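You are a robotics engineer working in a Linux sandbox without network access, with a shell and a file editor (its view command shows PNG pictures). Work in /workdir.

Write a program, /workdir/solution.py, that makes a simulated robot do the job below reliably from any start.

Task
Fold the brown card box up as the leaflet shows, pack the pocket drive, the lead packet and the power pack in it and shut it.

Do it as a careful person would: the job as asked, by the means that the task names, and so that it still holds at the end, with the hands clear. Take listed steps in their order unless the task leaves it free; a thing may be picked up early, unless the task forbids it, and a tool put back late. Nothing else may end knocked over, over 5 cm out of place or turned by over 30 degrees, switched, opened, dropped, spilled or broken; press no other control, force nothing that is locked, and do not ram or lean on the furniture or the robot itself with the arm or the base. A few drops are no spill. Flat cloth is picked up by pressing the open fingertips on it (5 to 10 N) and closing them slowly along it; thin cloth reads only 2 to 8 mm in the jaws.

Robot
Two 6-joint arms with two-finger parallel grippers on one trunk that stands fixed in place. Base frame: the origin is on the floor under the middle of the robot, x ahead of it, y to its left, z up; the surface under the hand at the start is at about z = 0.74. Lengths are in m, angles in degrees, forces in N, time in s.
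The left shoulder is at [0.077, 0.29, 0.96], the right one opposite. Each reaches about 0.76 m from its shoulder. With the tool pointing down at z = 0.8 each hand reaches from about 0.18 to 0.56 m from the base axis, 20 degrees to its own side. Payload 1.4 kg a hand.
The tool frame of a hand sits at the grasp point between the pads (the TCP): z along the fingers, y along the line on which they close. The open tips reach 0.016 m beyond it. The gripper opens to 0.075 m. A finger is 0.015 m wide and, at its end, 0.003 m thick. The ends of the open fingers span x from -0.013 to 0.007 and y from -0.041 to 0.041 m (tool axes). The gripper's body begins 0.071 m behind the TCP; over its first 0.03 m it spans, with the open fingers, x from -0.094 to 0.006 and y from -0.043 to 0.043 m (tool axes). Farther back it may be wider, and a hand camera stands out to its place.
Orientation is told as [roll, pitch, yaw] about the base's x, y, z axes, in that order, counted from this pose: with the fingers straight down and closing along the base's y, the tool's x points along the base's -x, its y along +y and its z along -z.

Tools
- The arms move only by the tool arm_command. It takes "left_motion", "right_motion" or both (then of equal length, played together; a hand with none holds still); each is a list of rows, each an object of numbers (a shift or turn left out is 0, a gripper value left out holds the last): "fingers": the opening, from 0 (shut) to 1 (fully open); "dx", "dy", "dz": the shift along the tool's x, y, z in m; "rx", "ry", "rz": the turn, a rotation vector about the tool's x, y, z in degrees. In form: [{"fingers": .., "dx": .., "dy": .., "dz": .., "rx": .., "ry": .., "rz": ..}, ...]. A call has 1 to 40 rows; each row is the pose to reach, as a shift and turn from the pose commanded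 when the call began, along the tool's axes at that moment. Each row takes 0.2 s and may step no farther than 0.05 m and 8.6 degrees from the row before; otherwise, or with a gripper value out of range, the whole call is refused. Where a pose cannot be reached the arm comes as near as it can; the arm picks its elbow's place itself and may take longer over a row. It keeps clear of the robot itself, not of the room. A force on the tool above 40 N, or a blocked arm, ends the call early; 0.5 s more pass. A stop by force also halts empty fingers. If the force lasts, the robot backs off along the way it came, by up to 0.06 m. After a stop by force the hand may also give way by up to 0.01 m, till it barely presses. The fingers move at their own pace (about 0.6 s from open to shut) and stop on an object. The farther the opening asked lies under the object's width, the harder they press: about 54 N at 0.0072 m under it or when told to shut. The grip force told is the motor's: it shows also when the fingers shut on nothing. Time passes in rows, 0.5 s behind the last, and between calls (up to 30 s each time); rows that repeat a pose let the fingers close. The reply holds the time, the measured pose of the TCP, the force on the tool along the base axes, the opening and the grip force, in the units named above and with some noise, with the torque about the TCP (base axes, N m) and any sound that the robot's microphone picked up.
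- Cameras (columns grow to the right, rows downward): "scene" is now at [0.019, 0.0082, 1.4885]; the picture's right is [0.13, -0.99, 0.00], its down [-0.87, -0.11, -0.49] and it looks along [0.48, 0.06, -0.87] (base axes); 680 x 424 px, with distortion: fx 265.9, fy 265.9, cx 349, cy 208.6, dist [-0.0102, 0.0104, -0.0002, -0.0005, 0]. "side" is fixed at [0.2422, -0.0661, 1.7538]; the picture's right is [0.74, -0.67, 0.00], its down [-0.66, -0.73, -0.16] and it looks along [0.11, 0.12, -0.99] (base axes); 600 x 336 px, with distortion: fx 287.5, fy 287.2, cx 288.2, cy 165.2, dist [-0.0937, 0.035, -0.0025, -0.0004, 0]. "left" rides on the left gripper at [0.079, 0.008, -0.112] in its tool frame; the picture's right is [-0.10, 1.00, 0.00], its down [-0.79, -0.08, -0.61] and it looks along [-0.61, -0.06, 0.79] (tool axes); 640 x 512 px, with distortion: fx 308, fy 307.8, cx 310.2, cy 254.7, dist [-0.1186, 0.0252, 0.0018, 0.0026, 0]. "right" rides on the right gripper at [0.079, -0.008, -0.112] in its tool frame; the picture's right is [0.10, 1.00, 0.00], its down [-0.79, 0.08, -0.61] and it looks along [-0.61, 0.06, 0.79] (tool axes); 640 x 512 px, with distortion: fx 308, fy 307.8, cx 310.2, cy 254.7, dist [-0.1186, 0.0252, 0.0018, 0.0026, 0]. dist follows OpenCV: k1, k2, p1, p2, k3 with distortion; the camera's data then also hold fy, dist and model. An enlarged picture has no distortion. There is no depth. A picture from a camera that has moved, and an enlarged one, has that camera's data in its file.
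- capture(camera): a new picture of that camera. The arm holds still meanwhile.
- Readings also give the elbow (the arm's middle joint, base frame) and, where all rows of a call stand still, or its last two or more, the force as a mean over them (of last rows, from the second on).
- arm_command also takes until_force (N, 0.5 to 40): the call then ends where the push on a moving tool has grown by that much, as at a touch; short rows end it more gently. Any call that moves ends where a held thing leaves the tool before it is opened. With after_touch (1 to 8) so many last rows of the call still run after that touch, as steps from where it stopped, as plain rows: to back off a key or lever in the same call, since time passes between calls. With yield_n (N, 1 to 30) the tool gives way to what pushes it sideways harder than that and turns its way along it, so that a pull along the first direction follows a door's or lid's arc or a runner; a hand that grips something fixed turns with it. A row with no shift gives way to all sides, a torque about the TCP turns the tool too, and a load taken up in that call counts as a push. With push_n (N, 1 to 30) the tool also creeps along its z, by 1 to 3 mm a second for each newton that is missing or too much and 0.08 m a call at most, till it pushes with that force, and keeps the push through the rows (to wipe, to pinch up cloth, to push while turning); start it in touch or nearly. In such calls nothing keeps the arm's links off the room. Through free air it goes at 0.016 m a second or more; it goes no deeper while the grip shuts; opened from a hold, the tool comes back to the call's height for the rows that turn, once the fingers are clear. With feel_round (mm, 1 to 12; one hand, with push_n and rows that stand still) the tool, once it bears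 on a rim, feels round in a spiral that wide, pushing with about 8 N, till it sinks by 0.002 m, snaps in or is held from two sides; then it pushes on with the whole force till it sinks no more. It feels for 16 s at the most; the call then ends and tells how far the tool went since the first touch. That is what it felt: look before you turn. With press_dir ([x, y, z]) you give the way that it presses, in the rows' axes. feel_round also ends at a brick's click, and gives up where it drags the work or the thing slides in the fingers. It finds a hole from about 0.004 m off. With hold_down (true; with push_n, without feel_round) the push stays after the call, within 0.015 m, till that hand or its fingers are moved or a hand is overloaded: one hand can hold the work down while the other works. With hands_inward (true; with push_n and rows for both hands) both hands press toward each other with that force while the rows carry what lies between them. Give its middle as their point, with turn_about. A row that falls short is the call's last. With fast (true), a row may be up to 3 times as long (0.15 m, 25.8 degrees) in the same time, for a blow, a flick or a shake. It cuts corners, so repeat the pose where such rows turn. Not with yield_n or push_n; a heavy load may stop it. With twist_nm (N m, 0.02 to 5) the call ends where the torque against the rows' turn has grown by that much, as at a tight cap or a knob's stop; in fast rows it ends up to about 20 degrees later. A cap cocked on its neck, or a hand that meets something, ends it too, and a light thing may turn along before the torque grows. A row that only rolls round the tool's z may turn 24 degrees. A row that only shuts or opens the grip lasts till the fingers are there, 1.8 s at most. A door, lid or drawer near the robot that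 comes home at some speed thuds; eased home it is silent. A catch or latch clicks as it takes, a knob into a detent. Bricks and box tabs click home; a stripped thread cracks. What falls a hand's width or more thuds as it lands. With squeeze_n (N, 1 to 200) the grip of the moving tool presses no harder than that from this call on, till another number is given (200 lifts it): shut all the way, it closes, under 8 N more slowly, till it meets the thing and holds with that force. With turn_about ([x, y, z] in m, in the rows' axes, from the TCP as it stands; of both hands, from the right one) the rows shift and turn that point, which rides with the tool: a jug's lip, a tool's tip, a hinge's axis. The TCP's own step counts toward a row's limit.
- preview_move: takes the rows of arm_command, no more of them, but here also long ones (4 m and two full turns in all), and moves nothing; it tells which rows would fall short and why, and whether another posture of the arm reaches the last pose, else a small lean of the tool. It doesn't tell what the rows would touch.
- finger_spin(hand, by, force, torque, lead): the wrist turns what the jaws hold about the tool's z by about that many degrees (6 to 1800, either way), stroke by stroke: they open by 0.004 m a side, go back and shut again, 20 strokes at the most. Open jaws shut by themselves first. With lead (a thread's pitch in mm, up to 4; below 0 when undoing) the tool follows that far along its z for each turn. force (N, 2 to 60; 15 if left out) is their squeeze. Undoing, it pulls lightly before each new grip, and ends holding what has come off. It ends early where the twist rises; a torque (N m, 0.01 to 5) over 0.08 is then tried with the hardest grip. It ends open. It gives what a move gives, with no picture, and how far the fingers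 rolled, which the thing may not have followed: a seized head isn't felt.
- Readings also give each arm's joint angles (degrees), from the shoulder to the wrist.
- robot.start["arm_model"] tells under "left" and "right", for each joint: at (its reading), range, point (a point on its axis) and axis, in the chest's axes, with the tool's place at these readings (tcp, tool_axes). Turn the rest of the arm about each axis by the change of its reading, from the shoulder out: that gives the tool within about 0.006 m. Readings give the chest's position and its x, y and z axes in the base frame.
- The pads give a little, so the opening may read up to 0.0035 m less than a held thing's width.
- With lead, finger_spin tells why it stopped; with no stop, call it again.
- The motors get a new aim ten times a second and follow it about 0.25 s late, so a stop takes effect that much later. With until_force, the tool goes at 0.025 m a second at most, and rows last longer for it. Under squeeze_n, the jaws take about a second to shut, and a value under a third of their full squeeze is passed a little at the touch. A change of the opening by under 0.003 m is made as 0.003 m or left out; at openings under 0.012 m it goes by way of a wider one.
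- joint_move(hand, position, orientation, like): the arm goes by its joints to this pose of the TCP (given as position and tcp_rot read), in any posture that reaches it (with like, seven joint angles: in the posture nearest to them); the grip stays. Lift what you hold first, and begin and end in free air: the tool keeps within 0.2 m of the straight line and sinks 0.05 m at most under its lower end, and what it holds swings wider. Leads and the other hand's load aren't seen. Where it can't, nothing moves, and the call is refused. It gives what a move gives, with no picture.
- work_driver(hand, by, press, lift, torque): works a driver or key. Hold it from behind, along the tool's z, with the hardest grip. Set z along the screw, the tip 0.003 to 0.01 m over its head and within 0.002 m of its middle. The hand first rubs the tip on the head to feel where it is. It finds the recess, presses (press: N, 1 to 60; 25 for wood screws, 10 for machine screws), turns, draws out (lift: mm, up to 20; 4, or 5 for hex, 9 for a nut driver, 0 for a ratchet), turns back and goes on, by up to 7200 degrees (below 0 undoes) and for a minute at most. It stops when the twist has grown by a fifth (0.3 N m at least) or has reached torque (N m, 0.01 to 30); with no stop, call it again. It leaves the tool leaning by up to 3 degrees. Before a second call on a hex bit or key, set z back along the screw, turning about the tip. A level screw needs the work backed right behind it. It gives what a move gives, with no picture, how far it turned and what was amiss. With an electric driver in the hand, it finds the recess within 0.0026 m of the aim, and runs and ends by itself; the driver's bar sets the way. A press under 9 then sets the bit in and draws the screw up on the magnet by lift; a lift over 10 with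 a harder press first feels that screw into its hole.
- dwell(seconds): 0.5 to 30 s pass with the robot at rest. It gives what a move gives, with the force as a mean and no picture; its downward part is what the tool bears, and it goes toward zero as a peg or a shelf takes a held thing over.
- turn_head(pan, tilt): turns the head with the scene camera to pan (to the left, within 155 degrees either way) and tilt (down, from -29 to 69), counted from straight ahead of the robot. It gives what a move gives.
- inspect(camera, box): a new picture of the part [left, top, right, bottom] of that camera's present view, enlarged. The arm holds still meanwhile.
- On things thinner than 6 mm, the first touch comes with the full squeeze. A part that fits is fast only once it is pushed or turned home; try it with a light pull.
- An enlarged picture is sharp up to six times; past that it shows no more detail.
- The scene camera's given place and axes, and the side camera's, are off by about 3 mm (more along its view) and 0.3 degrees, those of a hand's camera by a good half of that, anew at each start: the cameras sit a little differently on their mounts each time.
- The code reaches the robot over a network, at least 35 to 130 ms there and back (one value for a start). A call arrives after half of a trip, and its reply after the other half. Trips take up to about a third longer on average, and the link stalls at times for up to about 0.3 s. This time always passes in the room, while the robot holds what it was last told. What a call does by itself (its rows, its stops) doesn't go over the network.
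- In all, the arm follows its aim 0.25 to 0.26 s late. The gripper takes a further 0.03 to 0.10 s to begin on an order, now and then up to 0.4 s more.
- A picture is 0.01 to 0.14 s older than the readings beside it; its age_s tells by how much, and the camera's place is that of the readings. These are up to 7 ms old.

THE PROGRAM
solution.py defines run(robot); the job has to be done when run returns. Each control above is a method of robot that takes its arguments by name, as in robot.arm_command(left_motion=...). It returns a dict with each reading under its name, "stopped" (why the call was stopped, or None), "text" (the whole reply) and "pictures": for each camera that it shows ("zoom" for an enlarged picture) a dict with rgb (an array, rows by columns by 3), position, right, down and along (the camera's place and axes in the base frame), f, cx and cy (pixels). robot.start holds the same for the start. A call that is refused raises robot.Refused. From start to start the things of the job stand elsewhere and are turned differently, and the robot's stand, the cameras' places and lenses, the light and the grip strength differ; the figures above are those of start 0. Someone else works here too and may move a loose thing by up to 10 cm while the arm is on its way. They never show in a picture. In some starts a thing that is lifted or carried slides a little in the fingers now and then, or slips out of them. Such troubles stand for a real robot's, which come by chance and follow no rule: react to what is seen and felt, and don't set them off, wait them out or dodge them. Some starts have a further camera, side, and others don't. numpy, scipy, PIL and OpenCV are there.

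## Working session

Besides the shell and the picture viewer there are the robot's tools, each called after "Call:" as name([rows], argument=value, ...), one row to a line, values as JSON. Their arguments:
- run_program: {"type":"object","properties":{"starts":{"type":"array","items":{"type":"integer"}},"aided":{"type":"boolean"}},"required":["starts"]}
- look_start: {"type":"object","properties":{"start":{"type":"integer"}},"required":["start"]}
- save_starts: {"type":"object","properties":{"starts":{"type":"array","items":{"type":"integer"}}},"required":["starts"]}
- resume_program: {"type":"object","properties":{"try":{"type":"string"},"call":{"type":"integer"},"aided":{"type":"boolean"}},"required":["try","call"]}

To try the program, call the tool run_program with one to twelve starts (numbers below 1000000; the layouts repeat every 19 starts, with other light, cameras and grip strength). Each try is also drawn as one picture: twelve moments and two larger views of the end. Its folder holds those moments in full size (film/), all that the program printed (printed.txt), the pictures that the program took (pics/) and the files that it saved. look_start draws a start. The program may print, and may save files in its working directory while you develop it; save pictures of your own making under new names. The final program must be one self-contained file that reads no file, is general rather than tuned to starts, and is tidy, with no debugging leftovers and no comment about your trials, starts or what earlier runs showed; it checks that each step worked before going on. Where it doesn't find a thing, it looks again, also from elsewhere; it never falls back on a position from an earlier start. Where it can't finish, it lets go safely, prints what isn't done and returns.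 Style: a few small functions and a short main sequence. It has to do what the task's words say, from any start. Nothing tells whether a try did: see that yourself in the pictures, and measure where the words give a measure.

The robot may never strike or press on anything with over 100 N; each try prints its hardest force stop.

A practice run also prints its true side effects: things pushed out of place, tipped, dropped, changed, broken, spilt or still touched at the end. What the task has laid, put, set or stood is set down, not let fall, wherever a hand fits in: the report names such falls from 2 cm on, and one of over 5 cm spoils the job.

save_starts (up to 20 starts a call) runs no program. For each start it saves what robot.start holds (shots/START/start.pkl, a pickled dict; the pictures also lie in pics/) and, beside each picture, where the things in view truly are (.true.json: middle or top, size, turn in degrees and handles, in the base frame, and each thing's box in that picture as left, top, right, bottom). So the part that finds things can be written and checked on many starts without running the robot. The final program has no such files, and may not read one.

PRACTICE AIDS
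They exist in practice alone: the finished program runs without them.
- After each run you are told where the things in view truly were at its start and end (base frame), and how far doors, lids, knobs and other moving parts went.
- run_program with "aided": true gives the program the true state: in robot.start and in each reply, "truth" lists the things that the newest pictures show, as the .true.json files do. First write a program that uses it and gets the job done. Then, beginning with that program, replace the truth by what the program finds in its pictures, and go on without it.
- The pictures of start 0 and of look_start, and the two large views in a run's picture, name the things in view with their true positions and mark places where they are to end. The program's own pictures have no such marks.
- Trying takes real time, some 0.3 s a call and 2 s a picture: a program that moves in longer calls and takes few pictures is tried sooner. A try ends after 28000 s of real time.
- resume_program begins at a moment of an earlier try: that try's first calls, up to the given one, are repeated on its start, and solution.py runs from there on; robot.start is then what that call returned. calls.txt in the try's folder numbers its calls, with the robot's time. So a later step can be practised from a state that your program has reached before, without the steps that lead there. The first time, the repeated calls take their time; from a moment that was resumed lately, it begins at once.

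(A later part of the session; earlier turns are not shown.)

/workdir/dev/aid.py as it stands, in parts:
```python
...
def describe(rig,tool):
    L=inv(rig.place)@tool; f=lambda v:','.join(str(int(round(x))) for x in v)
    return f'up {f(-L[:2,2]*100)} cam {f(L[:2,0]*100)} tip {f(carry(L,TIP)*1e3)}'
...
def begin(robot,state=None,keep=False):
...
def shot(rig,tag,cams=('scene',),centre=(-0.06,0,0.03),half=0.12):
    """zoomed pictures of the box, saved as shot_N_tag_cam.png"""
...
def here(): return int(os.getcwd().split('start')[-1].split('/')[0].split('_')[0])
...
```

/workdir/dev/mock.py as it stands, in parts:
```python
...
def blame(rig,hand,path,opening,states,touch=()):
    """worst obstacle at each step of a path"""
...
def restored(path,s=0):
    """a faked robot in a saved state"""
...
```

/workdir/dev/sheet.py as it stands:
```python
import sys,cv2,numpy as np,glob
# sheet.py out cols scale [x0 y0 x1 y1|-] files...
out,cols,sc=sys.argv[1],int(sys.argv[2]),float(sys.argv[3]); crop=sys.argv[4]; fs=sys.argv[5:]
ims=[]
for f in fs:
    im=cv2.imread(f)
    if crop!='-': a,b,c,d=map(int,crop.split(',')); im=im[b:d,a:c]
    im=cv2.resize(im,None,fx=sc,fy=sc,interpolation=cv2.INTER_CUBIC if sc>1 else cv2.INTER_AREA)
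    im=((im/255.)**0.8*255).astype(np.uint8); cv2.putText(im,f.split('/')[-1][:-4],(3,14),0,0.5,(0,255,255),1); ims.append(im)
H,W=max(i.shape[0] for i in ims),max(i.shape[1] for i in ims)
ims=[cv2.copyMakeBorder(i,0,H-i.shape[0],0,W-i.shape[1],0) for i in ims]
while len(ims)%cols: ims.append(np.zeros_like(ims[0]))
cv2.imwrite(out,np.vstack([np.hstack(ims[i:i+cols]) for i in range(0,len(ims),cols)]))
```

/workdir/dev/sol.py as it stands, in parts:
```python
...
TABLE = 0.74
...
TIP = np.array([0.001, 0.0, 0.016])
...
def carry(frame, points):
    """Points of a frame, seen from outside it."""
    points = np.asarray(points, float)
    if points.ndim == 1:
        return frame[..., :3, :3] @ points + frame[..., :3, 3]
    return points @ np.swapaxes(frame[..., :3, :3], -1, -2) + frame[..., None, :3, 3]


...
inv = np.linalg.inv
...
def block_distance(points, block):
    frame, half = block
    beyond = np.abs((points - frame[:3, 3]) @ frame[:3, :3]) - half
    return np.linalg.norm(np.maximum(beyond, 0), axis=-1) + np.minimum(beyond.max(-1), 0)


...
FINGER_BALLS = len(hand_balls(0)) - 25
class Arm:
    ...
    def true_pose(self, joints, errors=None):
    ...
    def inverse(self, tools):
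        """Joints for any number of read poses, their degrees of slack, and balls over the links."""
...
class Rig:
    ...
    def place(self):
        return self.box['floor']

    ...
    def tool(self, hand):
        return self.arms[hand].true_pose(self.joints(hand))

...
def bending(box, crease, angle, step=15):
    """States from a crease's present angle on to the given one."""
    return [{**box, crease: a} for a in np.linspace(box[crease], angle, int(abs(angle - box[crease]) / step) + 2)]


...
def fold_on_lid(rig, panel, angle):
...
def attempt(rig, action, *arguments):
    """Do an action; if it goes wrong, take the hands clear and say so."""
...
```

```bash
cd /workdir; for s in 47 56; do echo "== $s"; grep -n -A60 "STEP back wall crease_back 0" runs/074_start$s/log.txt | cut -c1-230 | head -50; done
```

```text
== 47
70:213 STEP back wall crease_back 0 t=525
71-bring 1 [280.  -97.8] 20.0
72-  plan l ls 0 up 0,0 cam -99,14 tip 34,117,21 | False
73-218 SEEN 0.91 fw=90 iw=92 lbe=90 lfe=90 ls=90 rbe=82 rfe=90 rs=90 wt=87 at [ 285.7 -100.7] 21.1
74-  plan r rs 34 up 3,0 cam -100,0 tip -31,-97,37 | up 28,26 cam -90,-28 tip 93,0,4
75-228 SEEN 0.88 bw=20 fw=90 iw=92 lbe=91 lfe=90 ls=90 rbe=83 rfe=90 rs=90 wt=87 at [ 286.  -101.6] 21.2
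76-228 STEP left wing fold_on_lid 0 t=571
77-  plan l lw 88 up -21,74 cam -97,-8 tip 190,107,4 | up -16,6 cam -47,87 tip 185,0,3
78-237 SEEN 0.87 bw=18 flap=6 fw=90 iw=92 lbe=91 lfe=90 ls=90 lw=95 rbe=83 rfe=90 rs=90 rw=3 wt=87 at [ 287.  -104.4] 22.0
79-237 STEP right wing fold_on_lid 0 t=605
80-bring 7 [255.  -97.8] 20.0
81-  plan r rs 0 up 0,0 cam -100,2 tip 14,-88,21 | False
82-242 SEEN 0.88 bw=19 flap=5 fw=90 iw=92 lbe=92 lfe=90 ls=90 lw=95 rbe=84 rfe=90 rs=90 rw=4 wt=87 at [256.8 -98.6] 19.7
83-  plan r rw 70 up -26,-72 cam -96,11 tip 220,-107,4 | up 0,0 cam -76,-65 tip 185,0,2
84-252 SEEN 0.62 bw=17 flap=4 fw=90 iw=92 lbe=91 lfe=90 ls=90 lw=91 lid=7 rbe=84 rfe=90 rs=90 rw=45 wt=87 at [255.5 -97.5] 19.4
85-252 STEP right wing fold_on_lid 1 t=652
86-  plan r rw 69 up -40,-67 cam -90,16 tip 190,-107,4 | up 0,0 cam -76,-65 tip 185,0,2
87-262 SEEN 0.62 bw=9 flap=4 fw=90 iw=92 lbe=90 lfe=90 ls=90 lw=91 lid=17 rbe=84 rfe=90 rs=90 rw=46 wt=87 at [256.  -97.5] 19.6
88-262 STEP right wing fold_on_lid 2 t=682
89-  plan r rw 71 up -40,-67 cam -90,16 tip 190,-107,4 | up 0,0 cam -76,-65 tip 185,0,2
90-272 SEEN 0.62 bw=6 flap=4 fw=90 iw=92 lbe=90 lfe=90 ls=90 lw=92 lid=20 rbe=84 rfe=90 rs=90 wt=87 at [255.6 -97.3] 19.6
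91-272 STEP back wall crease_back 1 t=713
92-  plan r rs 50 up 3,0 cam -100,0 tip -10,-97,35 | up 6,66 cam -20,75 tip 93,0,5
93-282 SEEN 0.78 bw=21 flap=5 fw=90 iw=92 lbe=92 lfe=90 ls=90 lw=95 lid=3 rbe=84 rfe=90 rs=90 rw=-10 wt=87 at [260.6 -95.5] 19.7 TRUE rw=103
94-282 STEP right wing fold_on_lid 3 t=745
95-bring 13 [255.  -67.8] 20.0
96-  plan r rs 0 up 0,0 cam -100,-1 tip 34,-69,21 | False
97-287 SEEN 0.79 bw=22 flap=6 fw=90 iw=92 lbe=91 lfe=90 ls=90 lw=96 rbe=84 rfe=90 rs=90 rw=-17 wt=87 at [256.7 -69.9] 19.6 TRUE lw=93
98-  plan r rw 131 up -15,-86 cam -89,-9 tip 190,-107,5 | up 0,0 cam -94,-35 tip 185,0,2
99-297 SEEN 0.61 bw=18 flap=7 fw=90 iw=92 lbe=90 lfe=90 ls=90 lw=100 lid=7 rbe=84 rfe=90 rs=90 rw=16 wt=87 at [257.  -70.1] 20.0 TRUE lw=93
100-Setback: the right wing does not stay folded
== 56
72:215 STEP back wall crease_back 0 t=551
73-bring 1 [280.  -81.9] 20.0
74-  plan l ls 0 up 0,0 cam -99,15 tip 25,110,21 | False
75-220 SEEN 0.88 fw=90 iw=92 lbe=90 lfe=90 ls=90 rbe=87 rfe=90 rs=90 wt=87 at [286.8 -83.3] 21.6
76-  plan r rs 36 up -11,0 cam -99,0 tip -9,-97,34 | up 28,25 cam -90,-27 tip 93,0,4
77-230 SEEN 0.86 bw=21 fw=90 iw=92 lbe=90 lfe=90 ls=90 rbe=87 rfe=90 rs=90 wt=87 at [286.5 -83.3] 21.6
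78-230 STEP left wing fold_on_lid 0 t=598
79-  plan l lw 88 up -20,74 cam -97,-7 tip 190,107,4 | up -16,6 cam -46,88 tip 185,0,3
80-stop stopped in row 21 (left hand): the force on the tool passed its limit at 40 N (the readings are from after the stop); the commanded pose is now the measured one [] [] [[-0.3, -0.8, 1.2], [-0.4, 0.0, 0.6]]
81-Setback: a hand was stopped: stopped in row 21 (left hand): the force on the tool passed its limit at 40 N (the readings are from after the stop); the commanded pose is now the measured one
82-237 SEEN 0.88 bw=20 fw=90 iw=92 lbe=90 lfe=90 ls=90 rbe=86 rfe=90 rs=90 wt=87 at [287.1 -83.7] 21.6
83-237 STEP left wing fold_on_lid 1 t=621
84-  plan l lw 88 up -20,74 cam -97,-7 tip 220,107,4 | up -16,6 cam -46,88 tip 185,0,3
85-247 SEEN 0.88 bw=17 flap=5 fw=90 iw=92 lbe=91 lfe=90 ls=90 lw=94 rbe=87 rfe=90 rs=90 rw=3 wt=87 at [286.7 -85.4] 22.1
86-247 STEP right wing fold_on_lid 0 t=659
87-bring 7 [255.  -81.9] 20.0
88-  plan r rs 0 up 0,0 cam -100,2 tip 13,-90,21 | False
89-252 SEEN 0.85 bw=18 flap=5 fw=90 iw=92 lbe=91 lfe=90 ls=90 lw=94 rbe=87 rfe=90 rs=90 rw=3 wt=87 at [254.7 -84. ] 20.2 TRUE lw=91
90-  plan r rw 71 up -12,-77 cam -99,6 tip 190,-107,4 | up 0,0 cam -77,-64 tip 185,0,2
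91-262 SEEN 0.62 bw=10 flap=5 fw=90 iw=92 lbe=90 lfe=90 ls=90 lw=93 lid=15 rbe=86 rfe=90 rs=90 rw=45 wt=87 at [252.7 -82.7] 19.9
92-262 STEP right wing fold_on_lid 1 t=707
93-  plan r rw 70 up -37,-55 cam -92,11 tip 190,-107,3 | up 0,0 cam -94,-34 tip 185,0,2
94-272 SEEN 0.60 bw=6 flap=6 fw=90 iw=92 lbe=90 lfe=90 ls=90 lw=92 lid=20 rbe=87 rfe=90 rs=90 wt=87 at [253.6 -82.8] 20.0
95-272 STEP back wall crease_back 1 t=738
96-  plan r rs 52 up 3,0 cam -100,0 tip -10,-97,35 | up 7,66 cam -20,75 tip 93,0,5
97-stop stopped in row 9 (left hand): the force on the tool passed its limit at 44 N (the readings are from after the stop); the commanded pose is now the measured one [] [] [[1.3, 0.6, 6.0], [3.9, 3.5, -6.2]]
98-Setback: a hand was stopped: stopped in row 9 (left hand): the force on the tool passed its limit at 44 N (the readings are from after the stop); the commanded pose is now the measured one
99-280 SEEN 0.77 fw=90 iw=92 lbe=90 lfe=90 ls=90 lw=94 lid=13 rbe=86 rfe=90 rs=90 wt=87 at [264.5 -82.2] 20.8
100-280 STEP back wall crease_back 2 t=763
101-  plan r rs 63 up 3,0 cam -100,0 tip -11,-97,34 | up 8,65 cam -19,75 tip 93,0,5
102-291 SEEN 0.79 bw=26 fw=90 iw=92 lbe=91 lfe=90 ls=90 lw=93 lid=3 rbe=87 rfe=90 rs=90 rw=-8 wt=87 at [267.5 -82.1] 21.5
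103-291 STEP right wing fold_on_lid 2 t=798
104-bring 15 [255.  -81.9] 33.0
105-  plan r rs 0 up 0,0 cam -98,-20 tip 36,-84,21 | False
106-296 SEEN 0.76 bw=26 flap=3 fw=90 iw=92 lbe=91 lfe=90 ls=90 lw=95 rbe=86 rfe=90 rs=90 rw=-17 wt=87 at [257.5 -81.1] 32.4 TRUE lw=91
107-  plan r rw 130 up -34,-80 cam -89,11 tip 190,-107,5 | up 0,0 cam -89,-46 tip 185,0,2
108-poor 0.58
109-310 SEEN 0.58 bw=19 fw=90 iw=92 lbe=89 lfe=90 ls=90 lw=91 lid=4 rbe=86 rfe=90 rs=90 rw=46 wt=87 at [257.5 -81.4] 33.0
110-310 STEP right wing fold_on_lid 3 t=850
111-  plan r rw 70 up -29,-72 cam -93,4 tip 190,-107,4 | up 0,0 cam -89,-45 tip 185,0,2
112-poor 0.57
113-325 SEEN 0.59 bw=12 fw=90 iw=92 lbe=89 lfe=90 ls=90 lw=92 lid=13 rbe=86 rfe=90 rs=90 rw=48 wt=87 at [257.1 -81.3] 33.2
114-Setback: the right wing does not stay folded
```

```bash
cd /workdir; for s in 48 49 50 51 52 53 54 55 58; do echo "== $s"; grep -A14 "STEP left wing fold_on_lid 0" runs/074_start$s/log.txt | cut -c1-250 | grep -v "^  thing" | sed '/STEP flap/,$d' | sed 's/bw=/\n     bw=/; s/fw=[0-9]* iw=[0-9]* //; s/lfe=[0-9]* //;s/rfe=[0-9]* //; s/ls=[0-9]* //; s/rs=[0-9]* //; s/wt=[0-9]* //' | tr -d '\n' | sed 's/\([0-9]* STEP\)/\n\1/g; s/  plan/\n  plan/g; s/stop /\nstop /g; s/\([0-9]* SEEN\)/\n\1/g'; echo; done
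```

```text
== 48

223 STEP left wing fold_on_lid 0 t=550
  plan l lw 88 up -21,74 cam -97,-8 tip 220,107,4 | up -16,6 cam -47,87 tip 185,0,
3232 SEEN 0.90      bw=17 flap=4 lbe=91 lw=94 rbe=86 rw=3 at [290.4 -84.7] 21.
4232 STEP right wing fold_on_lid 0 t=584
  plan r rw 99 up -28,-71 cam -96,14 tip 190,-111,4 | up 6,16 cam 94,31 tip 185,0,
3242 SEEN 0.87      bw=17 flap=3 lbe=92 lw=94 rbe=84 rw=91 at [288.1 -83.1] 20.7
== 49

224 STEP left wing fold_on_lid 0 t=563
  plan l lw 88 up -21,74 cam -97,-8 tip 190,107,4 | up -16,6 cam -47,87 tip 185,0,
3233 SEEN 0.83      bw=19 flap=3 lbe=92 lw=98 rbe=87 at [286.3 -83.1] 21.
8233 STEP right wing fold_on_lid 0 t=598bring 7 [255.  -80.5] 20.0
  plan r rs 0 up 0,0 cam -100,2 tip 13,-90,21 | False
238 SEEN 0.79      bw=20 flap=3 lbe=92 lw=98 rbe=87 rw=3 at [256.9 -81.2] 19.8 TRUE lw=94
  plan r rw 73 up -12,-77 cam -99,5 tip 190,-107,4 | up 0,0 cam -76,-65 tip 185,0,
2248 SEEN 0.82      bw=10 flap=3 lbe=91 lw=98 rbe=87 rw=91 at [256.5 -81.2] 20.1
== 50

225 STEP left wing fold_on_lid 0 t=544
  plan l lw 80 up -34,76 cam -92,-16 tip 190,107,4 | up -16,6 cam -47,87 tip 185,0,3
stop stopped in row 6 (left hand): the force on the tool passed its limit at 42 N (the readings are from after the stop); the commanded pose is now the measured one [] [] [[-2.7, 6.3, 6.3], [-1.0, -2.6, 6.2]]Setback: a hand was stopped: stopped in row 6 (left hand): the force on the tool passed its limit at 42 N (the readings are from after the stop); the commanded pose is now the measured one
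234 SEEN 0.81      bw=17 lbe=91 lw=29 rbe=84 at [278.1 -54.9] 16.7 TRUE lw=
33234 STEP left wing fold_on_lid 1 t=575
  plan l lw 73 up -12,69 cam -99,-9 tip 190,107,3 | up -17,5 cam -54,83 tip 185,0,
3244 SEEN 0.84      bw=17 flap=4 lbe=91 lw=103 rbe=85 rw=5 at [276.9 -57.3] 16.8 TRUE lw=
100244 STEP right wing fold_on_lid 0 t=608bring 8 [280.   -8.7] 20.0
  plan l ls 0 up 0,0 cam -100,-3 tip 35,120,21 | False
249 SEEN 0.86      bw=18 flap=3 lbe=89 lw=103 rbe=84 rw=4 at [279.7 -10.7] 19.4 TRUE lw=99
  plan r rw 84 up -25,-72 cam -96,10 tip 220,-107,4 | up 0,0 cam -94,-35 tip 185,0,
2259 SEEN 0.82      bw=17 lbe=89 lw=103 rbe=84 rw=87 at [277.5  -9.1] 18.9 TRUE lw=99
== 51

243 STEP left wing fold_on_lid 0 t=606
  plan l lw 80 up -4,77 cam -96,14 tip 220,107,4 | up -24,-5 cam 6,100 tip 185,0,
3252 SEEN 0.88      bw=16 flap=4 lbe=84 lw=96 lid=3 rbe=88 rw=4 at [299.9 -22. ] 34.6 TRUE lw=92 flap=
0252 STEP right wing fold_on_lid 0 t=642bring 15 [290.7  41.3] 20.0
  plan l ls 0 up 0,0 cam -100,8 tip 47,113,21 | False
257 SEEN 0.87      bw=16 flap=7 lbe=85 lw=96 rbe=88 rw=5 at [291.2  35.2] 19.7 TRUE lw=92 bw=19
  plan r rw 124 up -26,-72 cam -96,11 tip 220,-107,4 | up 0,0 cam -100,0 tip 185,0,
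2267 SEEN 0.87      bw=16 flap=4 lbe=85 lw=95 rbe=88 rw=91 at [289.2  36.5] 19.4
== 52

220 STEP left wing fold_on_lid 0 t=549
  plan l lw 78 up -34,76 cam -92,-16 tip 220,107,4 | up -16,6 cam -48,87 tip 185,0,3
stop stopped in row 6 (left hand): the force on the tool passed its limit at 40 N (the readings are from after the stop); the commanded pose is now the measured one [] [] [[-1.3, 5.4, 5.7], [-0.9, -1.9, 5.3]]Setback: a hand was stopped: stopped in row 6 (left hand): the force on the tool passed its limit at 40 N (the readings are from after the stop); the commanded pose is now the measured one
229 SEEN 0.81      bw=14 lbe=91 lw=28 rbe=86 at [283.4 -62.9] 15.2 TRUE lw=
32229 STEP left wing fold_on_lid 1 t=579
  plan l lw 74 up -14,69 cam -99,-12 tip 190,107,3 | up -17,5 cam -56,82 tip 185,0,
3239 SEEN 0.83      bw=13 flap=5 lbe=92 lw=100 lid=3 rbe=86 rw=4 at [283.3 -64. ] 15.
4239 STEP right wing fold_on_lid 0 t=611bring 9 [255. -59.] 20.0
  plan r rs 0 up 0,0 cam -100,-8 tip 11,-82,21 | False
244 SEEN 0.77      bw=14 flap=4 lbe=90 lw=101 rbe=88 rw=3 at [259.  -59.8] 19.0 TRUE lw=97
  plan r rw 93 up -25,-72 cam -96,10 tip 220,-110,4 | up 0,0 cam -93,-36 tip 185,0,
2254 SEEN 0.79      bw=6 flap=5 lbe=91 lw=100 rbe=89 rw=90 at [258.4 -59.3] 18.
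7254 STEP back wall crease_back 1 t=659
== 53

240 STEP left wing fold_on_lid 0 t=626
  plan l lw 80 up -5,76 cam -97,12 tip 220,107,4 | up -24,-5 cam 5,100 tip 185,0,
3249 SEEN 0.86      bw=17 flap=3 lbe=84 lw=97 rbe=86 rw=4 at [286.9 -25.4] 33.
8249 STEP right wing fold_on_lid 0 t=662bring 12 [255.  -20.9] 33.0
  plan l rs 0 up 0,0 cam 100,-1 tip 18,-86,21 | False
254 SEEN 0.83      bw=18 lbe=86 lw=97 rbe=86 rw=4 at [258.9 -21.9] 32.8 TRUE lw=94
  plan r rw 92 up -42,-64 cam -91,32 tip 220,-110,4 | up 0,0 cam -99,-12 tip 185,0,
2264 SEEN 0.84      bw=7 flap=3 lbe=85 lw=97 rbe=86 rw=87 at [256.2 -20.9] 32.5 TRUE lw=94
== 54

229 STEP left wing fold_on_lid 0 t=580
  plan l lw 78 up -34,76 cam -92,-16 tip 220,107,4 | up -16,6 cam -48,87 tip 185,0,
3238 SEEN 0.84      bw=14 flap=5 lbe=91 lw=97 rbe=84 rw=4 at [286.7 -38.3] 21.0 TRUE lw=
93238 STEP right wing fold_on_lid 0 t=613bring 9 [280.   -8.3] 20.0
  plan l ls 0 up 0,0 cam -100,1 tip 32,112,21 | False
243 SEEN 0.83      bw=15 flap=5 lbe=91 lw=96 rbe=84 rw=4 at [279.  -10.5] 19.7 TRUE lw=93
  plan r rw 87 up -26,-72 cam -96,11 tip 220,-108,4 | up 0,0 cam -100,0 tip 185,0,
2253 SEEN 0.84      bw=14 flap=4 lbe=91 lw=96 rbe=84 rw=86 at [277.5  -9.3] 19.4 TRUE lw=93
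== 55

225 STEP left wing fold_on_lid 0 t=585
  plan l lw 78 up -34,76 cam -92,-15 tip 220,107,4 | up -16,6 cam -47,87 tip 185,0,3
stop stopped in row 7 (left hand): the force on the tool passed its limit at 40 N (the readings are from after the stop); the commanded pose is now the measured one [] [] [[-3.4, 7.1, 6.1], [-0.8, -1.5, 6.3]]Setback: a hand was stopped: stopped in row 7 (left hand): the force on the tool passed its limit at 40 N (the readings are from after the stop); the commanded pose is now the measured one
234 SEEN 0.75      bw=15 lbe=91 lw=29 rbe=84 at [277.6 -64.2] 15.6 TRUE lw=
32234 STEP left wing fold_on_lid 1 t=616
  plan l lw 73 up -13,69 cam -99,-11 tip 190,107,3 | up -17,5 cam -55,82 tip 185,0,
3244 SEEN 0.79      bw=14 flap=6 lbe=91 lw=95 rbe=84 rw=3 at [278.  -65.1] 15.6 TRUE lw=
92244 STEP right wing fold_on_lid 0 t=650bring 9 [255. -59.] 20.0
  plan r rs 0 up 0,0 cam -100,-8 tip 16,-82,21 | False
249 SEEN 0.70      bw=13 flap=5 lbe=91 lw=95 rbe=85 rw=3 at [258.  -60.3] 19.3 TRUE lw=92
  plan r rw 94 up -25,-72 cam -96,10 tip 220,-110,4 | up 0,0 cam -94,-35 tip 185,0,
2259 SEEN 0.72      bw=6 flap=3 lbe=90 lw=95 rbe=86 rw=91 at [256.5 -59.5] 19.2 TRUE lw=92
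== 58

231 STEP left wing fold_on_lid 0 t=577
  plan l lw 78 up -33,76 cam -92,-15 tip 220,107,4 | up -16,6 cam -47,87 tip 185,0,
3240 SEEN 0.85      bw=16 flap=3 lbe=91 lw=96 rbe=86 rw=4 at [288.6 -62. ] 21.4 TRUE wt=90 lw=93 iw=
89240 STEP right wing fold_on_lid 0 t=610bring 7 [255.  -59.1] 20.0
  plan r rs 0 up 0,0 cam -100,1 tip 13,-90,21 | False
245 SEEN 0.74      bw=16 flap=4 lbe=92 lw=96 rbe=86 rw=3 at [256.8 -60.2] 19.7 TRUE lw=93 wt=90 iw=89
  plan r rw 71 up -26,-72 cam -96,11 tip 220,-107,4 | up 0,0 cam -94,-35 tip 185,0,
2255 SEEN 0.79      bw=7 flap=3 lbe=91 lw=95 rbe=86 rw=92 at [255.1 -59.4] 19.3 TRUE wt=90 iw=89
```

```bash
cd /workdir; cat /tmp/v3.py; python /tmp/v3.py 074_start47 252; cp /tmp/a.png /tmp/a47.png; python /tmp/v3.py 074_start56 262; cp /tmp/a.png /tmp/a56.png
```

```text
import sys,glob; sys.path.insert(0,'/workdir/dev')
from aid import *
run,n=sys.argv[1],int(sys.argv[2])
st=pickle.load(open(f'runs/{run}/state_{n}.pkl','rb'))
ims=[]
for k in range(n-2,n+1):
    v,d=load_view(f'runs/{run}/view_{k:04d}.pkl')
    im=overlay(v,st['box'],list(st['things'].values())); ims.append(cv2.resize(im,None,fx=480/im.shape[0],fy=480/im.shape[0]))
B,ang,_,z=truth({'truth':d['truth']}); print(angles_text(st['box'])); print(angles_text(ang))
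if B is not None: D=inv(st['box']['floor'])@B; print(D[:2,3]*1e3,yaw_of(D))
cv2.imwrite('/tmp/a.png',np.hstack(ims))
bw=17 flap=4 fw=90 iw=92 lbe=91 lfe=90 ls=90 lw=91 lid=7 rbe=84 rfe=90 rs=90 rw=45 wt=87
iw=91 rbe=83 rfe=90 rs=90 wt=88
[-1.3 -5.4] -0.422170014979225
bw=10 flap=5 fw=90 iw=92 lbe=90 lfe=90 ls=90 lw=93 lid=15 rbe=86 rfe=90 rs=90 rw=45 wt=87
iw=90 rbe=85 rfe=90 rs=90 wt=90
[1.5 3.4] 0.07371237093142978
```

View /tmp/a47.png

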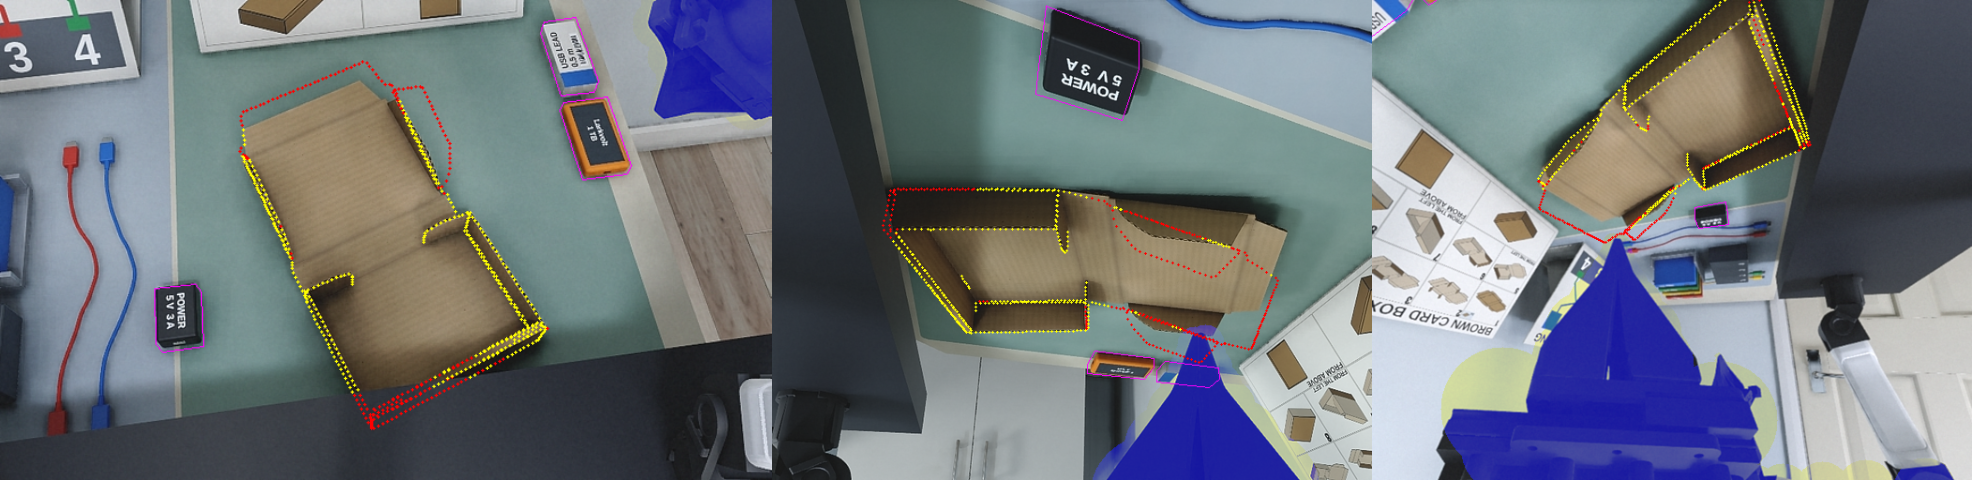

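```bash
cd /workdir; sed -n 224,236p runs/074_start50/calls.txt | cut -c1-250; ls runs/074_start50/ | head -30; ls runs/074_start50/film; python /tmp/v3.py 074_start50 234
```

```text
224 544.0 s inspect
225 544.1 s inspect
226 558.9 s arm_command
227 563.5 s arm_command
228 565.5 s arm_command
229 573.3 s arm_command
230 574.1 s joint_move
231 574.8 s joint_move
232 574.9 s inspect
233 575.0 s inspect
234 575.0 s inspect
235 590.1 s arm_command
236 593.3 s arm_command
calls.txt
film
film.png
log.txt
pics
printed.txt
solution.py
state_101.pkl
state_111.pkl
state_120.pkl
state_130.pkl
state_139.pkl
state_149.pkl
state_158.pkl
state_163.pkl
state_172.pkl
state_181.pkl
state_210.pkl
state_215.pkl
state_225.pkl
state_234.pkl
state_244.pkl
state_249.pkl
state_259.pkl
state_264.pkl
state_273.pkl
state_278.pkl
state_288.pkl
state_293.pkl
state_302.pkl
00_0s.png
01_25s.png
02_71s.png
03_100s.png
04_150s.png
05_198s.png
06_285s.png
07_375s.png
08_525s.png
09_656s.png
10_870s.png
11_922s.png
bw=17 fw=90 iw=92 lbe=91 lfe=90 ls=90 lw=29 rbe=84 rfe=90 rs=90 wt=87
fw=89 iw=92 lw=33 rbe=84 rfe=90 rs=90 wt=88
[-0.6 -2. ] 0.3401021282993123
```

```bash
cd /workdir; cat > /tmp/b1.py <<'E'
import sys; sys.path.insert(0,'/workdir/dev')
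from mock import *
import sol
for run,n,s in (('074_start50',225,50),('074_start52',220,52),('074_start58',231,58),('074_start56',230,56)):
    rig=restored(f'runs/{run}/state_{n}.pkl',s)
    got={}
    def tr(*a):
        if a[0]=='plan' and not isinstance(a[1],Rehearsal): got['p']=a; raise StopIteration
    sol.TRACE=tr
    try: fold_on_lid(rig,'left wing',153)
    except StopIteration: pass
    _,_,hand,_,c,path,hold=got['p']
    states=[rig.box]+bending({**rig.box,'back wall':0,'lid':0,'left wing':55},'left wing',153,20); states=states[:1]*2+states+states[-1:]*2
    print(run,c,describe(rig,path[2]),blame(rig,hand,path,0,states,('left wing',)))
    slack,balls=rig.arms[hand].balls(path,0)
    for k in range(len(path)):
        j=np.degrees(rig.arms[hand].inverse(path[k])[0])
        hb=rig.arms['right'].balls(hold,0)[1]
        d=(np.linalg.norm(balls[k][:,None,:3]-hb[None,:,:3],axis=-1)-balls[k][:,None,3]-hb[None,:,3]).min()
        low=(balls[k][:,2]-balls[k][:,3]); 
        dp=block_distance(balls[k][:,:3],rig.fixtures['plate'])-balls[k][:,3]
        print(k,j,'to holder',round(d*1e3),'lowest nonfinger',round((low[FINGER_BALLS:].min()-TABLE)*1e3),low[FINGER_BALLS:].argmin(),'plate',round(dp.min()*1e3),'pp',round((block_distance(balls[k][:,:3],rig.things['power pack'])-balls[k][:,3]).min()*1e3))
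E
python /tmp/b1.py
```

```text
074_start50 79.62590838134616 up -34,76 cam -92,-16 tip 190,107,4 slack 28 . 0.1:table#15 0.1:table#15 . . . . . . . .
0 [  3.2  21.  146.8 -36.2  56.2  38.8] to holder 72 lowest nonfinger 84 15 plate 74 pp 85
1 [  3.2  40.8 145.5 -54.8  56.2  38.8] to holder 82 lowest nonfinger 14 15 plate 76 pp 52
2 [  8.6  41.9 142.6 -55.1  60.3  42.9] to holder 57 lowest nonfinger 14 15 plate 86 pp 69
3 [  8.2  37.9 143.6 -52.   60.   42.6] to holder 53 lowest nonfinger 28 15 plate 84 pp 80
4 [  9.5  36.9 142.9 -50.8  61.   43.5] to holder 45 lowest nonfinger 33 15 plate 86 pp 87
5 [ 10.9  36.8 142.  -50.3  62.1  44.6] to holder 38 lowest nonfinger 35 15 plate 89 pp 93
6 [ 12.3  37.6 140.9 -50.4  63.2  45.5] to holder 32 lowest nonfinger 34 15 plate 92 pp 97
7 [ 13.4  39.  139.8 -51.   64.1  46.3] to holder 29 lowest nonfinger 30 15 plate 95 pp 97
8 [ 14.2  40.6 138.9 -51.9  64.7  46.8] to holder 28 lowest nonfinger 24 15 plate 97 pp 95
9 [ 12.9  36.  140.6 -48.7  63.7  46. ] to holder 26 lowest nonfinger 41 15 plate 94 pp 105
10 [ 12.9  19.  140.  -31.1  63.7  46. ] to holder 31 lowest nonfinger 111 15 plate 96 pp 142
074_start52 78.1563204432734 up -34,76 cam -92,-16 tip 220,107,4 slack 37 . 0.1:table#15 0.1:table#15 . . . . . . . .
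0 [  4.   25.8 137.9 -32.5  56.8  39.4] to holder 89 lowest nonfinger 84 15 plate 110 pp 79
1 [  4.   42.7 136.7 -48.3  56.8  39.4] to holder 95 lowest nonfinger 14 15 plate 112 pp 24
2 [  8.7  44.  133.6 -48.3  60.4  43. ] to holder 73 lowest nonfinger 14 15 plate 121 pp 49
3 [  8.4  40.5 134.5 -45.6  60.2  42.7] to holder 70 lowest nonfinger 28 15 plate 120 pp 53
4 [  9.5  39.7 133.8 -44.5  61.   43.6] to holder 63 lowest nonfinger 33 15 plate 122 pp 62
5 [ 10.8  39.8 132.8 -44.   62.   44.5] to holder 57 lowest nonfinger 35 15 plate 125 pp 70
6 [ 12.   40.6 131.6 -44.   63.   45.3] to holder 53 lowest nonfinger 34 15 plate 129 pp 76
7 [ 13.   41.9 130.5 -44.5  63.8  46. ] to holder 50 lowest nonfinger 30 15 plate 131 pp 81
8 [ 13.7  43.4 129.6 -45.3  64.3  46.5] to holder 50 lowest nonfinger 24 15 plate 133 pp 84
9 [ 12.6  39.3 131.3 -42.5  63.4  45.7] to holder 49 lowest nonfinger 41 15 plate 130 pp 83
10 [ 12.6  24.5 130.8 -27.3  63.4  45.7] to holder 52 lowest nonfinger 111 15 plate 132 pp 129
074_start58 78.2675292106445 up -33,76 cam -92,-15 tip 220,107,4 slack 36 . 0.1:table#15 0.1:table#15 . . . . . . . .
0 [  4.3  25.3 138.9 -33.1  57.   39.6] to holder 89 lowest nonfinger 84 15 plate 106 pp 80
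1 [  4.3  42.5 137.8 -49.2  57.   39.6] to holder 95 lowest nonfinger 14 15 plate 108 pp 25
2 [  9.   43.7 134.6 -49.1  60.7  43.2] to holder 73 lowest nonfinger 14 15 plate 117 pp 51
3 [  8.7  40.2 135.5 -46.4  60.4  43. ] to holder 69 lowest nonfinger 28 15 plate 116 pp 55
4 [  9.9  39.4 134.8 -45.3  61.3  43.8] to holder 63 lowest nonfinger 33 15 plate 119 pp 63
5 [ 11.1  39.5 133.7 -44.7  62.3  44.7] to holder 57 lowest nonfinger 35 15 plate 122 pp 71
6 [ 12.4  40.3 132.5 -44.7  63.3  45.6] to holder 52 lowest nonfinger 34 15 plate 125 pp 78
7 [ 13.4  41.6 131.4 -45.2  64.   46.2] to holder 50 lowest nonfinger 30 15 plate 128 pp 83
8 [ 14.1  43.1 130.5 -46.   64.6  46.7] to holder 50 lowest nonfinger 24 15 plate 130 pp 85
9 [ 12.9  38.9 132.2 -43.2  63.7  46. ] to holder 48 lowest nonfinger 41 15 plate 126 pp 84
10 [ 12.9  24.  131.7 -27.8  63.7  46. ] to holder 53 lowest nonfinger 111 15 plate 128 pp 130
074_start56 88.00840403921758 up -20,74 cam -97,-7 tip 190,107,4 slack 38 . . . . . . . . . . .
0 [ 10.1  22.4 136.6 -20.1  58.5  42.2] to holder 72 lowest nonfinger 91 15 plate 88 pp 77
1 [ 10.1  38.7 136.7 -36.4  58.5  42.2] to holder 81 lowest nonfinger 21 15 plate 86 pp 25
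2 [ 14.5  40.3 132.9 -36.2  61.4  46. ] to holder 58 lowest nonfinger 21 15 plate 97 pp 38
3 [ 14.1  36.8 133.7 -33.3  61.2  45.6] to holder 55 lowest nonfinger 36 15 plate 96 pp 46
4 [ 15.3  36.2 132.6 -32.1  62.   46.6] to holder 47 lowest nonfinger 41 15 plate 99 pp 52
5 [ 16.5  36.4 131.4 -31.5  62.8  47.6] to holder 41 lowest nonfinger 42 15 plate 103 pp 58
6 [ 17.6  37.3 130.  -31.5  63.6  48.5] to holder 35 lowest nonfinger 41 15 plate 106 pp 63
7 [ 18.5  38.7 128.8 -32.   64.2  49.2] to holder 33 lowest nonfinger 37 15 plate 108 pp 66
8 [ 19.2  40.4 127.8 -32.9  64.7  49.7] to holder 32 lowest nonfinger 31 15 plate 110 pp 68
9 [ 18.2  36.3 129.4 -30.1  63.9  48.9] to holder 31 lowest nonfinger 47 15 plate 107 pp 68
10 [ 18.2  22.7 127.8 -14.8  63.9  48.9] to holder 35 lowest nonfinger 117 15 plate 116 pp 115
```

```bash
cd /workdir; cat > solution.py <<'E'
import os; os.environ['OMP_NUM_THREADS']='1'
import sys,contextlib; sys.path.insert(0,'/workdir/dev')
from aid import *
import aid
@logged
def run(robot):
    rig=begin(robot,{50:'/workdir/runs/074_start50/state_225.pkl'}[here()],keep=True)
    aid.VERBOSE=True
    plain=rig.play
    def play(**k):
        n=max(map(len,rig.queue.values()))
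        if getattr(rig,'fine',0) and n>2 and rig.fine<9:
            q=rig.queue; rest=q['left']; 
            while rest:
                rig.queue={'left':rest[:2],'right':[]}; rest=rest[2:]; plain(**k); rig.fine+=1
                L=inv(rig.place)@rig.tool('left'); A=inv(rig.place)@rig.arms['left'].true_pose(rig.aim['left'])
                print('   tip',carry(L,TIP)*1e3,'aim',carry(A,TIP)*1e3,'F',np.array(rig.reading['left_contact_force'])@rig.place[:3,:3],np.array(rig.reading['right_contact_force'])@rig.place[:3,:3])
                shot(rig,'row',('scene',),centre=(0.17,0.08,0.02),half=0.09)
        else: plain(**k)
        if not getattr(rig,'fine',0): rig.fine=1; shot(rig,'first',('scene','left','right'),centre=(0.17,0.08,0.02),half=0.09)
    rig.play=play
    attempt(rig,fold_on_lid,'left wing',153)
E
echo ok
```

```text
ok
```

Call:
resume_program(try="074_start50", call=225, aided=true)

```text
start 50: the program ran to its end; ended at 581 s after 46 calls; force stops 1, the hardest at 42 N; side effects: kit box lid is still touched; picture: runs/075_start50/film.png
truly, at the start (base frame, m): brown card box middle [0.329, 0.049, 0.741], turned -72.0 degrees; pocket drive middle [0.26, -0.175, 0.748], turned -33.0 degrees; brown card box inside top [0.33, 0.05, 0.743], turned -72.0 degrees; lead packet middle [0.534, -0.116, 0.751], turned -37.0 degrees; power pack middle [0.423, 0.257, 0.753], turned 178.0 degrees; brown card box left side middle [0.292, 0.161, 0.741], turned to 0.0 degrees (shut 90.0, open 0.0); brown card box right front ear middle [0.273, -0.094, 0.741], turned to -0.0 degrees (shut 90.0, open 0.0); brown card box right side middle [0.366, -0.063, 0.741], turned to 0.0 degrees (shut 90.0, open 0.0); brown card box left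 back ear middle [0.382, 0.191, 0.741], turned to 0.0 degrees (shut 90.0, open 0.0); brown card box left front ear middle [0.199, 0.13, 0.741], turned to -0.0 degrees (shut 90.0, open 0.0); brown card box back wall middle [0.42, 0.079, 0.741], turned to -0.0 degrees (shut 90.0, open 0.0); brown card box front wall middle [0.238, 0.019, 0.741], turned to -0.0 degrees (shut 90.0, open 0.0); brown card box wall top middle [0.214, 0.011, 0.741], turned to -0.0 degrees (shut 90.0, open 0.0); brown card box right back ear middle [0.456, -0.033, 0.741], turned to 0.0 degrees (shut 90.0, open 0.0); brown card box inner wall middle [0.191, 0.004, 0.741], turned to 0.0 degrees (shut 90.0, open 0.0); brown card box left lid wing middle [0.474, 0.211, 0.741], turned to 0.0 degrees (shut 90.0, open 0.0)
truly, at the end (base frame, m): brown card box middle [0.292, -0.066, 0.766], turned -67.0 degrees; pocket drive middle [0.447, -0.193, 0.748], turned 0.0 degrees; brown card box inside top [0.294, -0.065, 0.767], turned -67.0 degrees; lead packet middle [0.564, -0.196, 0.751], turned 1.0 degrees; power pack middle [0.292, 0.295, 0.753], turned -180.0 degrees; brown card box lid middle [0.46, 0.005, 0.742], turned to -0.0 degrees (shut 90.0, open 0.0); brown card box back wall middle [0.376, -0.03, 0.742], turned to 19.1 degrees (shut 90.0, open 0.0); brown card box lid flap middle [0.539, 0.039, 0.742], turned to 0.2 degrees (shut 90.0, open 0.0); brown card box left lid wing middle [0.421, 0.103, 0.751], turned to 37.1 degrees (shut 90.0, open 0.0); brown card box right lid wing middle [0.504, -0.094, 0.742], turned to 1.4 degrees (shut 90.0, open 0.0); brown card box left back ear middle [0.332, 0.03, 0.763], turned to 90.0 degrees (shut 90.0, open 0.0); brown card box right back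 ear middle [0.39, -0.103, 0.762], turned to 84.3 degrees (shut 90.0, open 0.0); brown card box left side middle [0.26, 0.026, 0.786], turned to 88.9 degrees (shut 90.0, open 0.0); brown card box right side middle [0.336, -0.152, 0.786], turned to 89.8 degrees (shut 90.0, open 0.0); brown card box inner wall middle [0.24, -0.088, 0.809], turned to 91.5 degrees (shut 90.0, open 0.0); brown card box wall top middle [0.243, -0.087, 0.83], turned to 87.6 degrees (shut 90.0, open 0.0)
truly, parts that move: brown card box left side turns from 90 (shut) to 0 (open) degrees: 0 at the start, -7.4 to 92.2 on the way, 88.9 at the end; brown card box right front ear turns from 90 (shut) to 0 (open) degrees: -0 at the start, -11 to 132.9 on the way, 89.5 at the end; brown card box right side turns from 90 (shut) to 0 (open) degrees: 0 at the start, 0 to 139.6 on the way, 89.8 at the end; brown card box left back ear turns from 90 (shut) to 0 (open) degrees: 0 at the start, 0 to 162.8 on the way, 90 at the end; brown card box left front ear turns from 90 (shut) to 0 (open) degrees: -0 at the start, -0 to 155.8 on the way, 89.5 at the end; brown card box back wall turns from 90 (shut) to 0 (open) degrees: -0 at the start, -1 to 51.7 on the way, 19.1 at the end; brown card box front wall turns from 90 (shut) to 0 (open) degrees: -0 at the start, -0 to 90.6 on the way, 89.3 at the end; brown card box wall top turns from 90 (shut) to 0 (open) degrees: -0 at the start, -0 to 98 on the way, 87.6 at the end
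```

```bash
cd /workdir; cut -c1-200 runs/075_start50/log.txt | grep -v TRUE; grep TRUE runs/075_start50/log.txt | grep -o "lw=[0-9]*\|bw=[0-9]*" | tr '\n' ' '; python dev/sheet.py /tmp/a.png 4 0.7 - runs/075_start50/shot_*; ls runs/075_start50/shot_*
```

```text
  plan l lw 80 up -34,76 cam -92,-16 tip 190,107,4 | up -16,6 cam -47,87 tip 185,0,3
   push 2 [ 2.6 -6.6  8. ] [ 0.  -5.7 -0.4] 0.00
   tip [187.9  90.3  14.4] aim [188.4  73.6  32.9] F [-0.6 12.6  2.8] [ 1.2  0.2 17.3]
   tip [186.7  88.3   3.7] aim [185.8  71.9  20.3] F [-1.8 13.1  3.3] [ 1.9  0.  16.4]
stop stopped in row 2 (left hand): the force on the tool passed its limit at 42 N (the readings are from after the stop); the commanded pose is now the measured one [] [] [[-1.2, 4.5, 4.2], [-1.2, -2.
Setback: a hand was stopped: stopped in row 2 (left hand): the force on the tool passed its limit at 42 N (the readings are from after the stop); the commanded pose is now the measured one
   tip [188.2  86.    2.8] aim [188.2  86.    2.7] F [1.7 5.5 4.4] [-1.6 -1.3  5.4]
   tip [188.2  86.    2.8] aim [188.2  86.    2.7] F [-0.3  5.4  5.3] [-1.8 -2.1  5.5]
   tip [188.2  86.    2.8] aim [188.2  86.    2.7] F [0.8 5.8 5.1] [-1.9 -2.6  6.6]
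   tip [188.2  86.    2.8] aim [188.2  86.    2.7] F [0.6 5.4 4.6] [-2.2 -1.   5.6]
   tip [188.2  86.    2.8] aim [188.2  86.    2.7] F [0.2 5.4 5.6] [-1.7 -1.8  6.3]
   tip [187.9  82.3   7.2] aim [188.2  86.    2.7] F [-0.6  3.7  5.4] [-1.6 -4.6 12.2]
   tip [187.9  82.3   7.2] aim [188.2  86.    2.7] F [-1.2  4.2  5.9] [-1.5 -4.1 12. ]
   tip [182.1  94.9   9.9] aim [185.9  92.9  14.7] F [ 1.  -0.6 -6.2] [-0.8 -1.9  5.9]
   tip [178.9 107.1  34.6] aim [179.1 107.3  36.8] F [ 0.9 -1.1 -2.7] [ 0.2 -1.4  4.7]
   tip [174.8 113.7  75.3] aim [176.6 113.6  76.5] F [-0.6  0.3 -3.1] [-0.3 -2.1  4.6]
   tip [181.  127.5 110.6] aim [181.6 127.5 112.8] F [-0.6 -0.4 -3.5] [-1.  -3.1  5.7]
   tip [190.4 156.3 130.1] aim [190.2 157.2 132.3] F [ 1.  -0.6 -2.4] [-0.9 -2.   5. ]
   tip [190.3 191.  158.5] aim [190.6 190.5 160.9] F [ 0.4 -0.9 -2.2] [-1.6 -2.2  5.7]
   tip [179.8 223.1 195.1] aim [181.6 224.8 196.1] F [-1.   0.2 -2.1] [-1.9 -1.7  5.2]
   tip [161.3 256.4 235.4] aim [162.2 257.4 235.4] F [-2.8 -1.1 -2.3] [-0.3 -1.9  5.5]
   tip [132.5 285.3 274.3] aim [131.8 285.8 276. ] F [-1.1  0.3 -2. ] [ 0.  -2.2  5.2]
   tip [132.4 285.3 274.8] aim [131.8 285.8 276. ] F [ 0.2 -0.2 -0.6] [-0.3 -1.5  4.8]
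bw=20 lw=69 bw=20 lw=77 bw=20 lw=59 bw=20 lw=54 bw=20 lw=54 bw=20 lw=54 bw=20 lw=54 bw=20 lw=54 bw=20 lw=58 bw=20 lw=58 bw=20 lw=52 bw=19 lw=37 bw=19 lw=37 bw=19 lw=37 bw=19 lw=37 bw=19 lw=37 bw=19 lw=37 bw=19 lw=37 bw=19 lw=37 bw=19 lw=37 runs/075_start50/shot_228_first_scene.png
runs/075_start50/shot_229_first_left.png
runs/075_start50/shot_230_first_right.png
runs/075_start50/shot_232_row_scene.png
runs/075_start50/shot_234_row_scene.png
runs/075_start50/shot_237_row_scene.png
runs/075_start50/shot_239_row_scene.png
runs/075_start50/shot_241_row_scene.png
runs/075_start50/shot_243_row_scene.png
runs/075_start50/shot_245_row_scene.png
runs/075_start50/shot_247_row_scene.png
runs/075_start50/shot_249_row_scene.png
runs/075_start50/shot_251_row_scene.png
runs/075_start50/shot_253_row_scene.png
runs/075_start50/shot_255_row_scene.png
runs/075_start50/shot_257_row_scene.png
runs/075_start50/shot_259_row_scene.png
runs/075_start50/shot_261_row_scene.png
runs/075_start50/shot_263_row_scene.png
runs/075_start50/shot_265_row_scene.png
runs/075_start50/shot_267_row_scene.png
runs/075_start50/shot_269_row_scene.png
```

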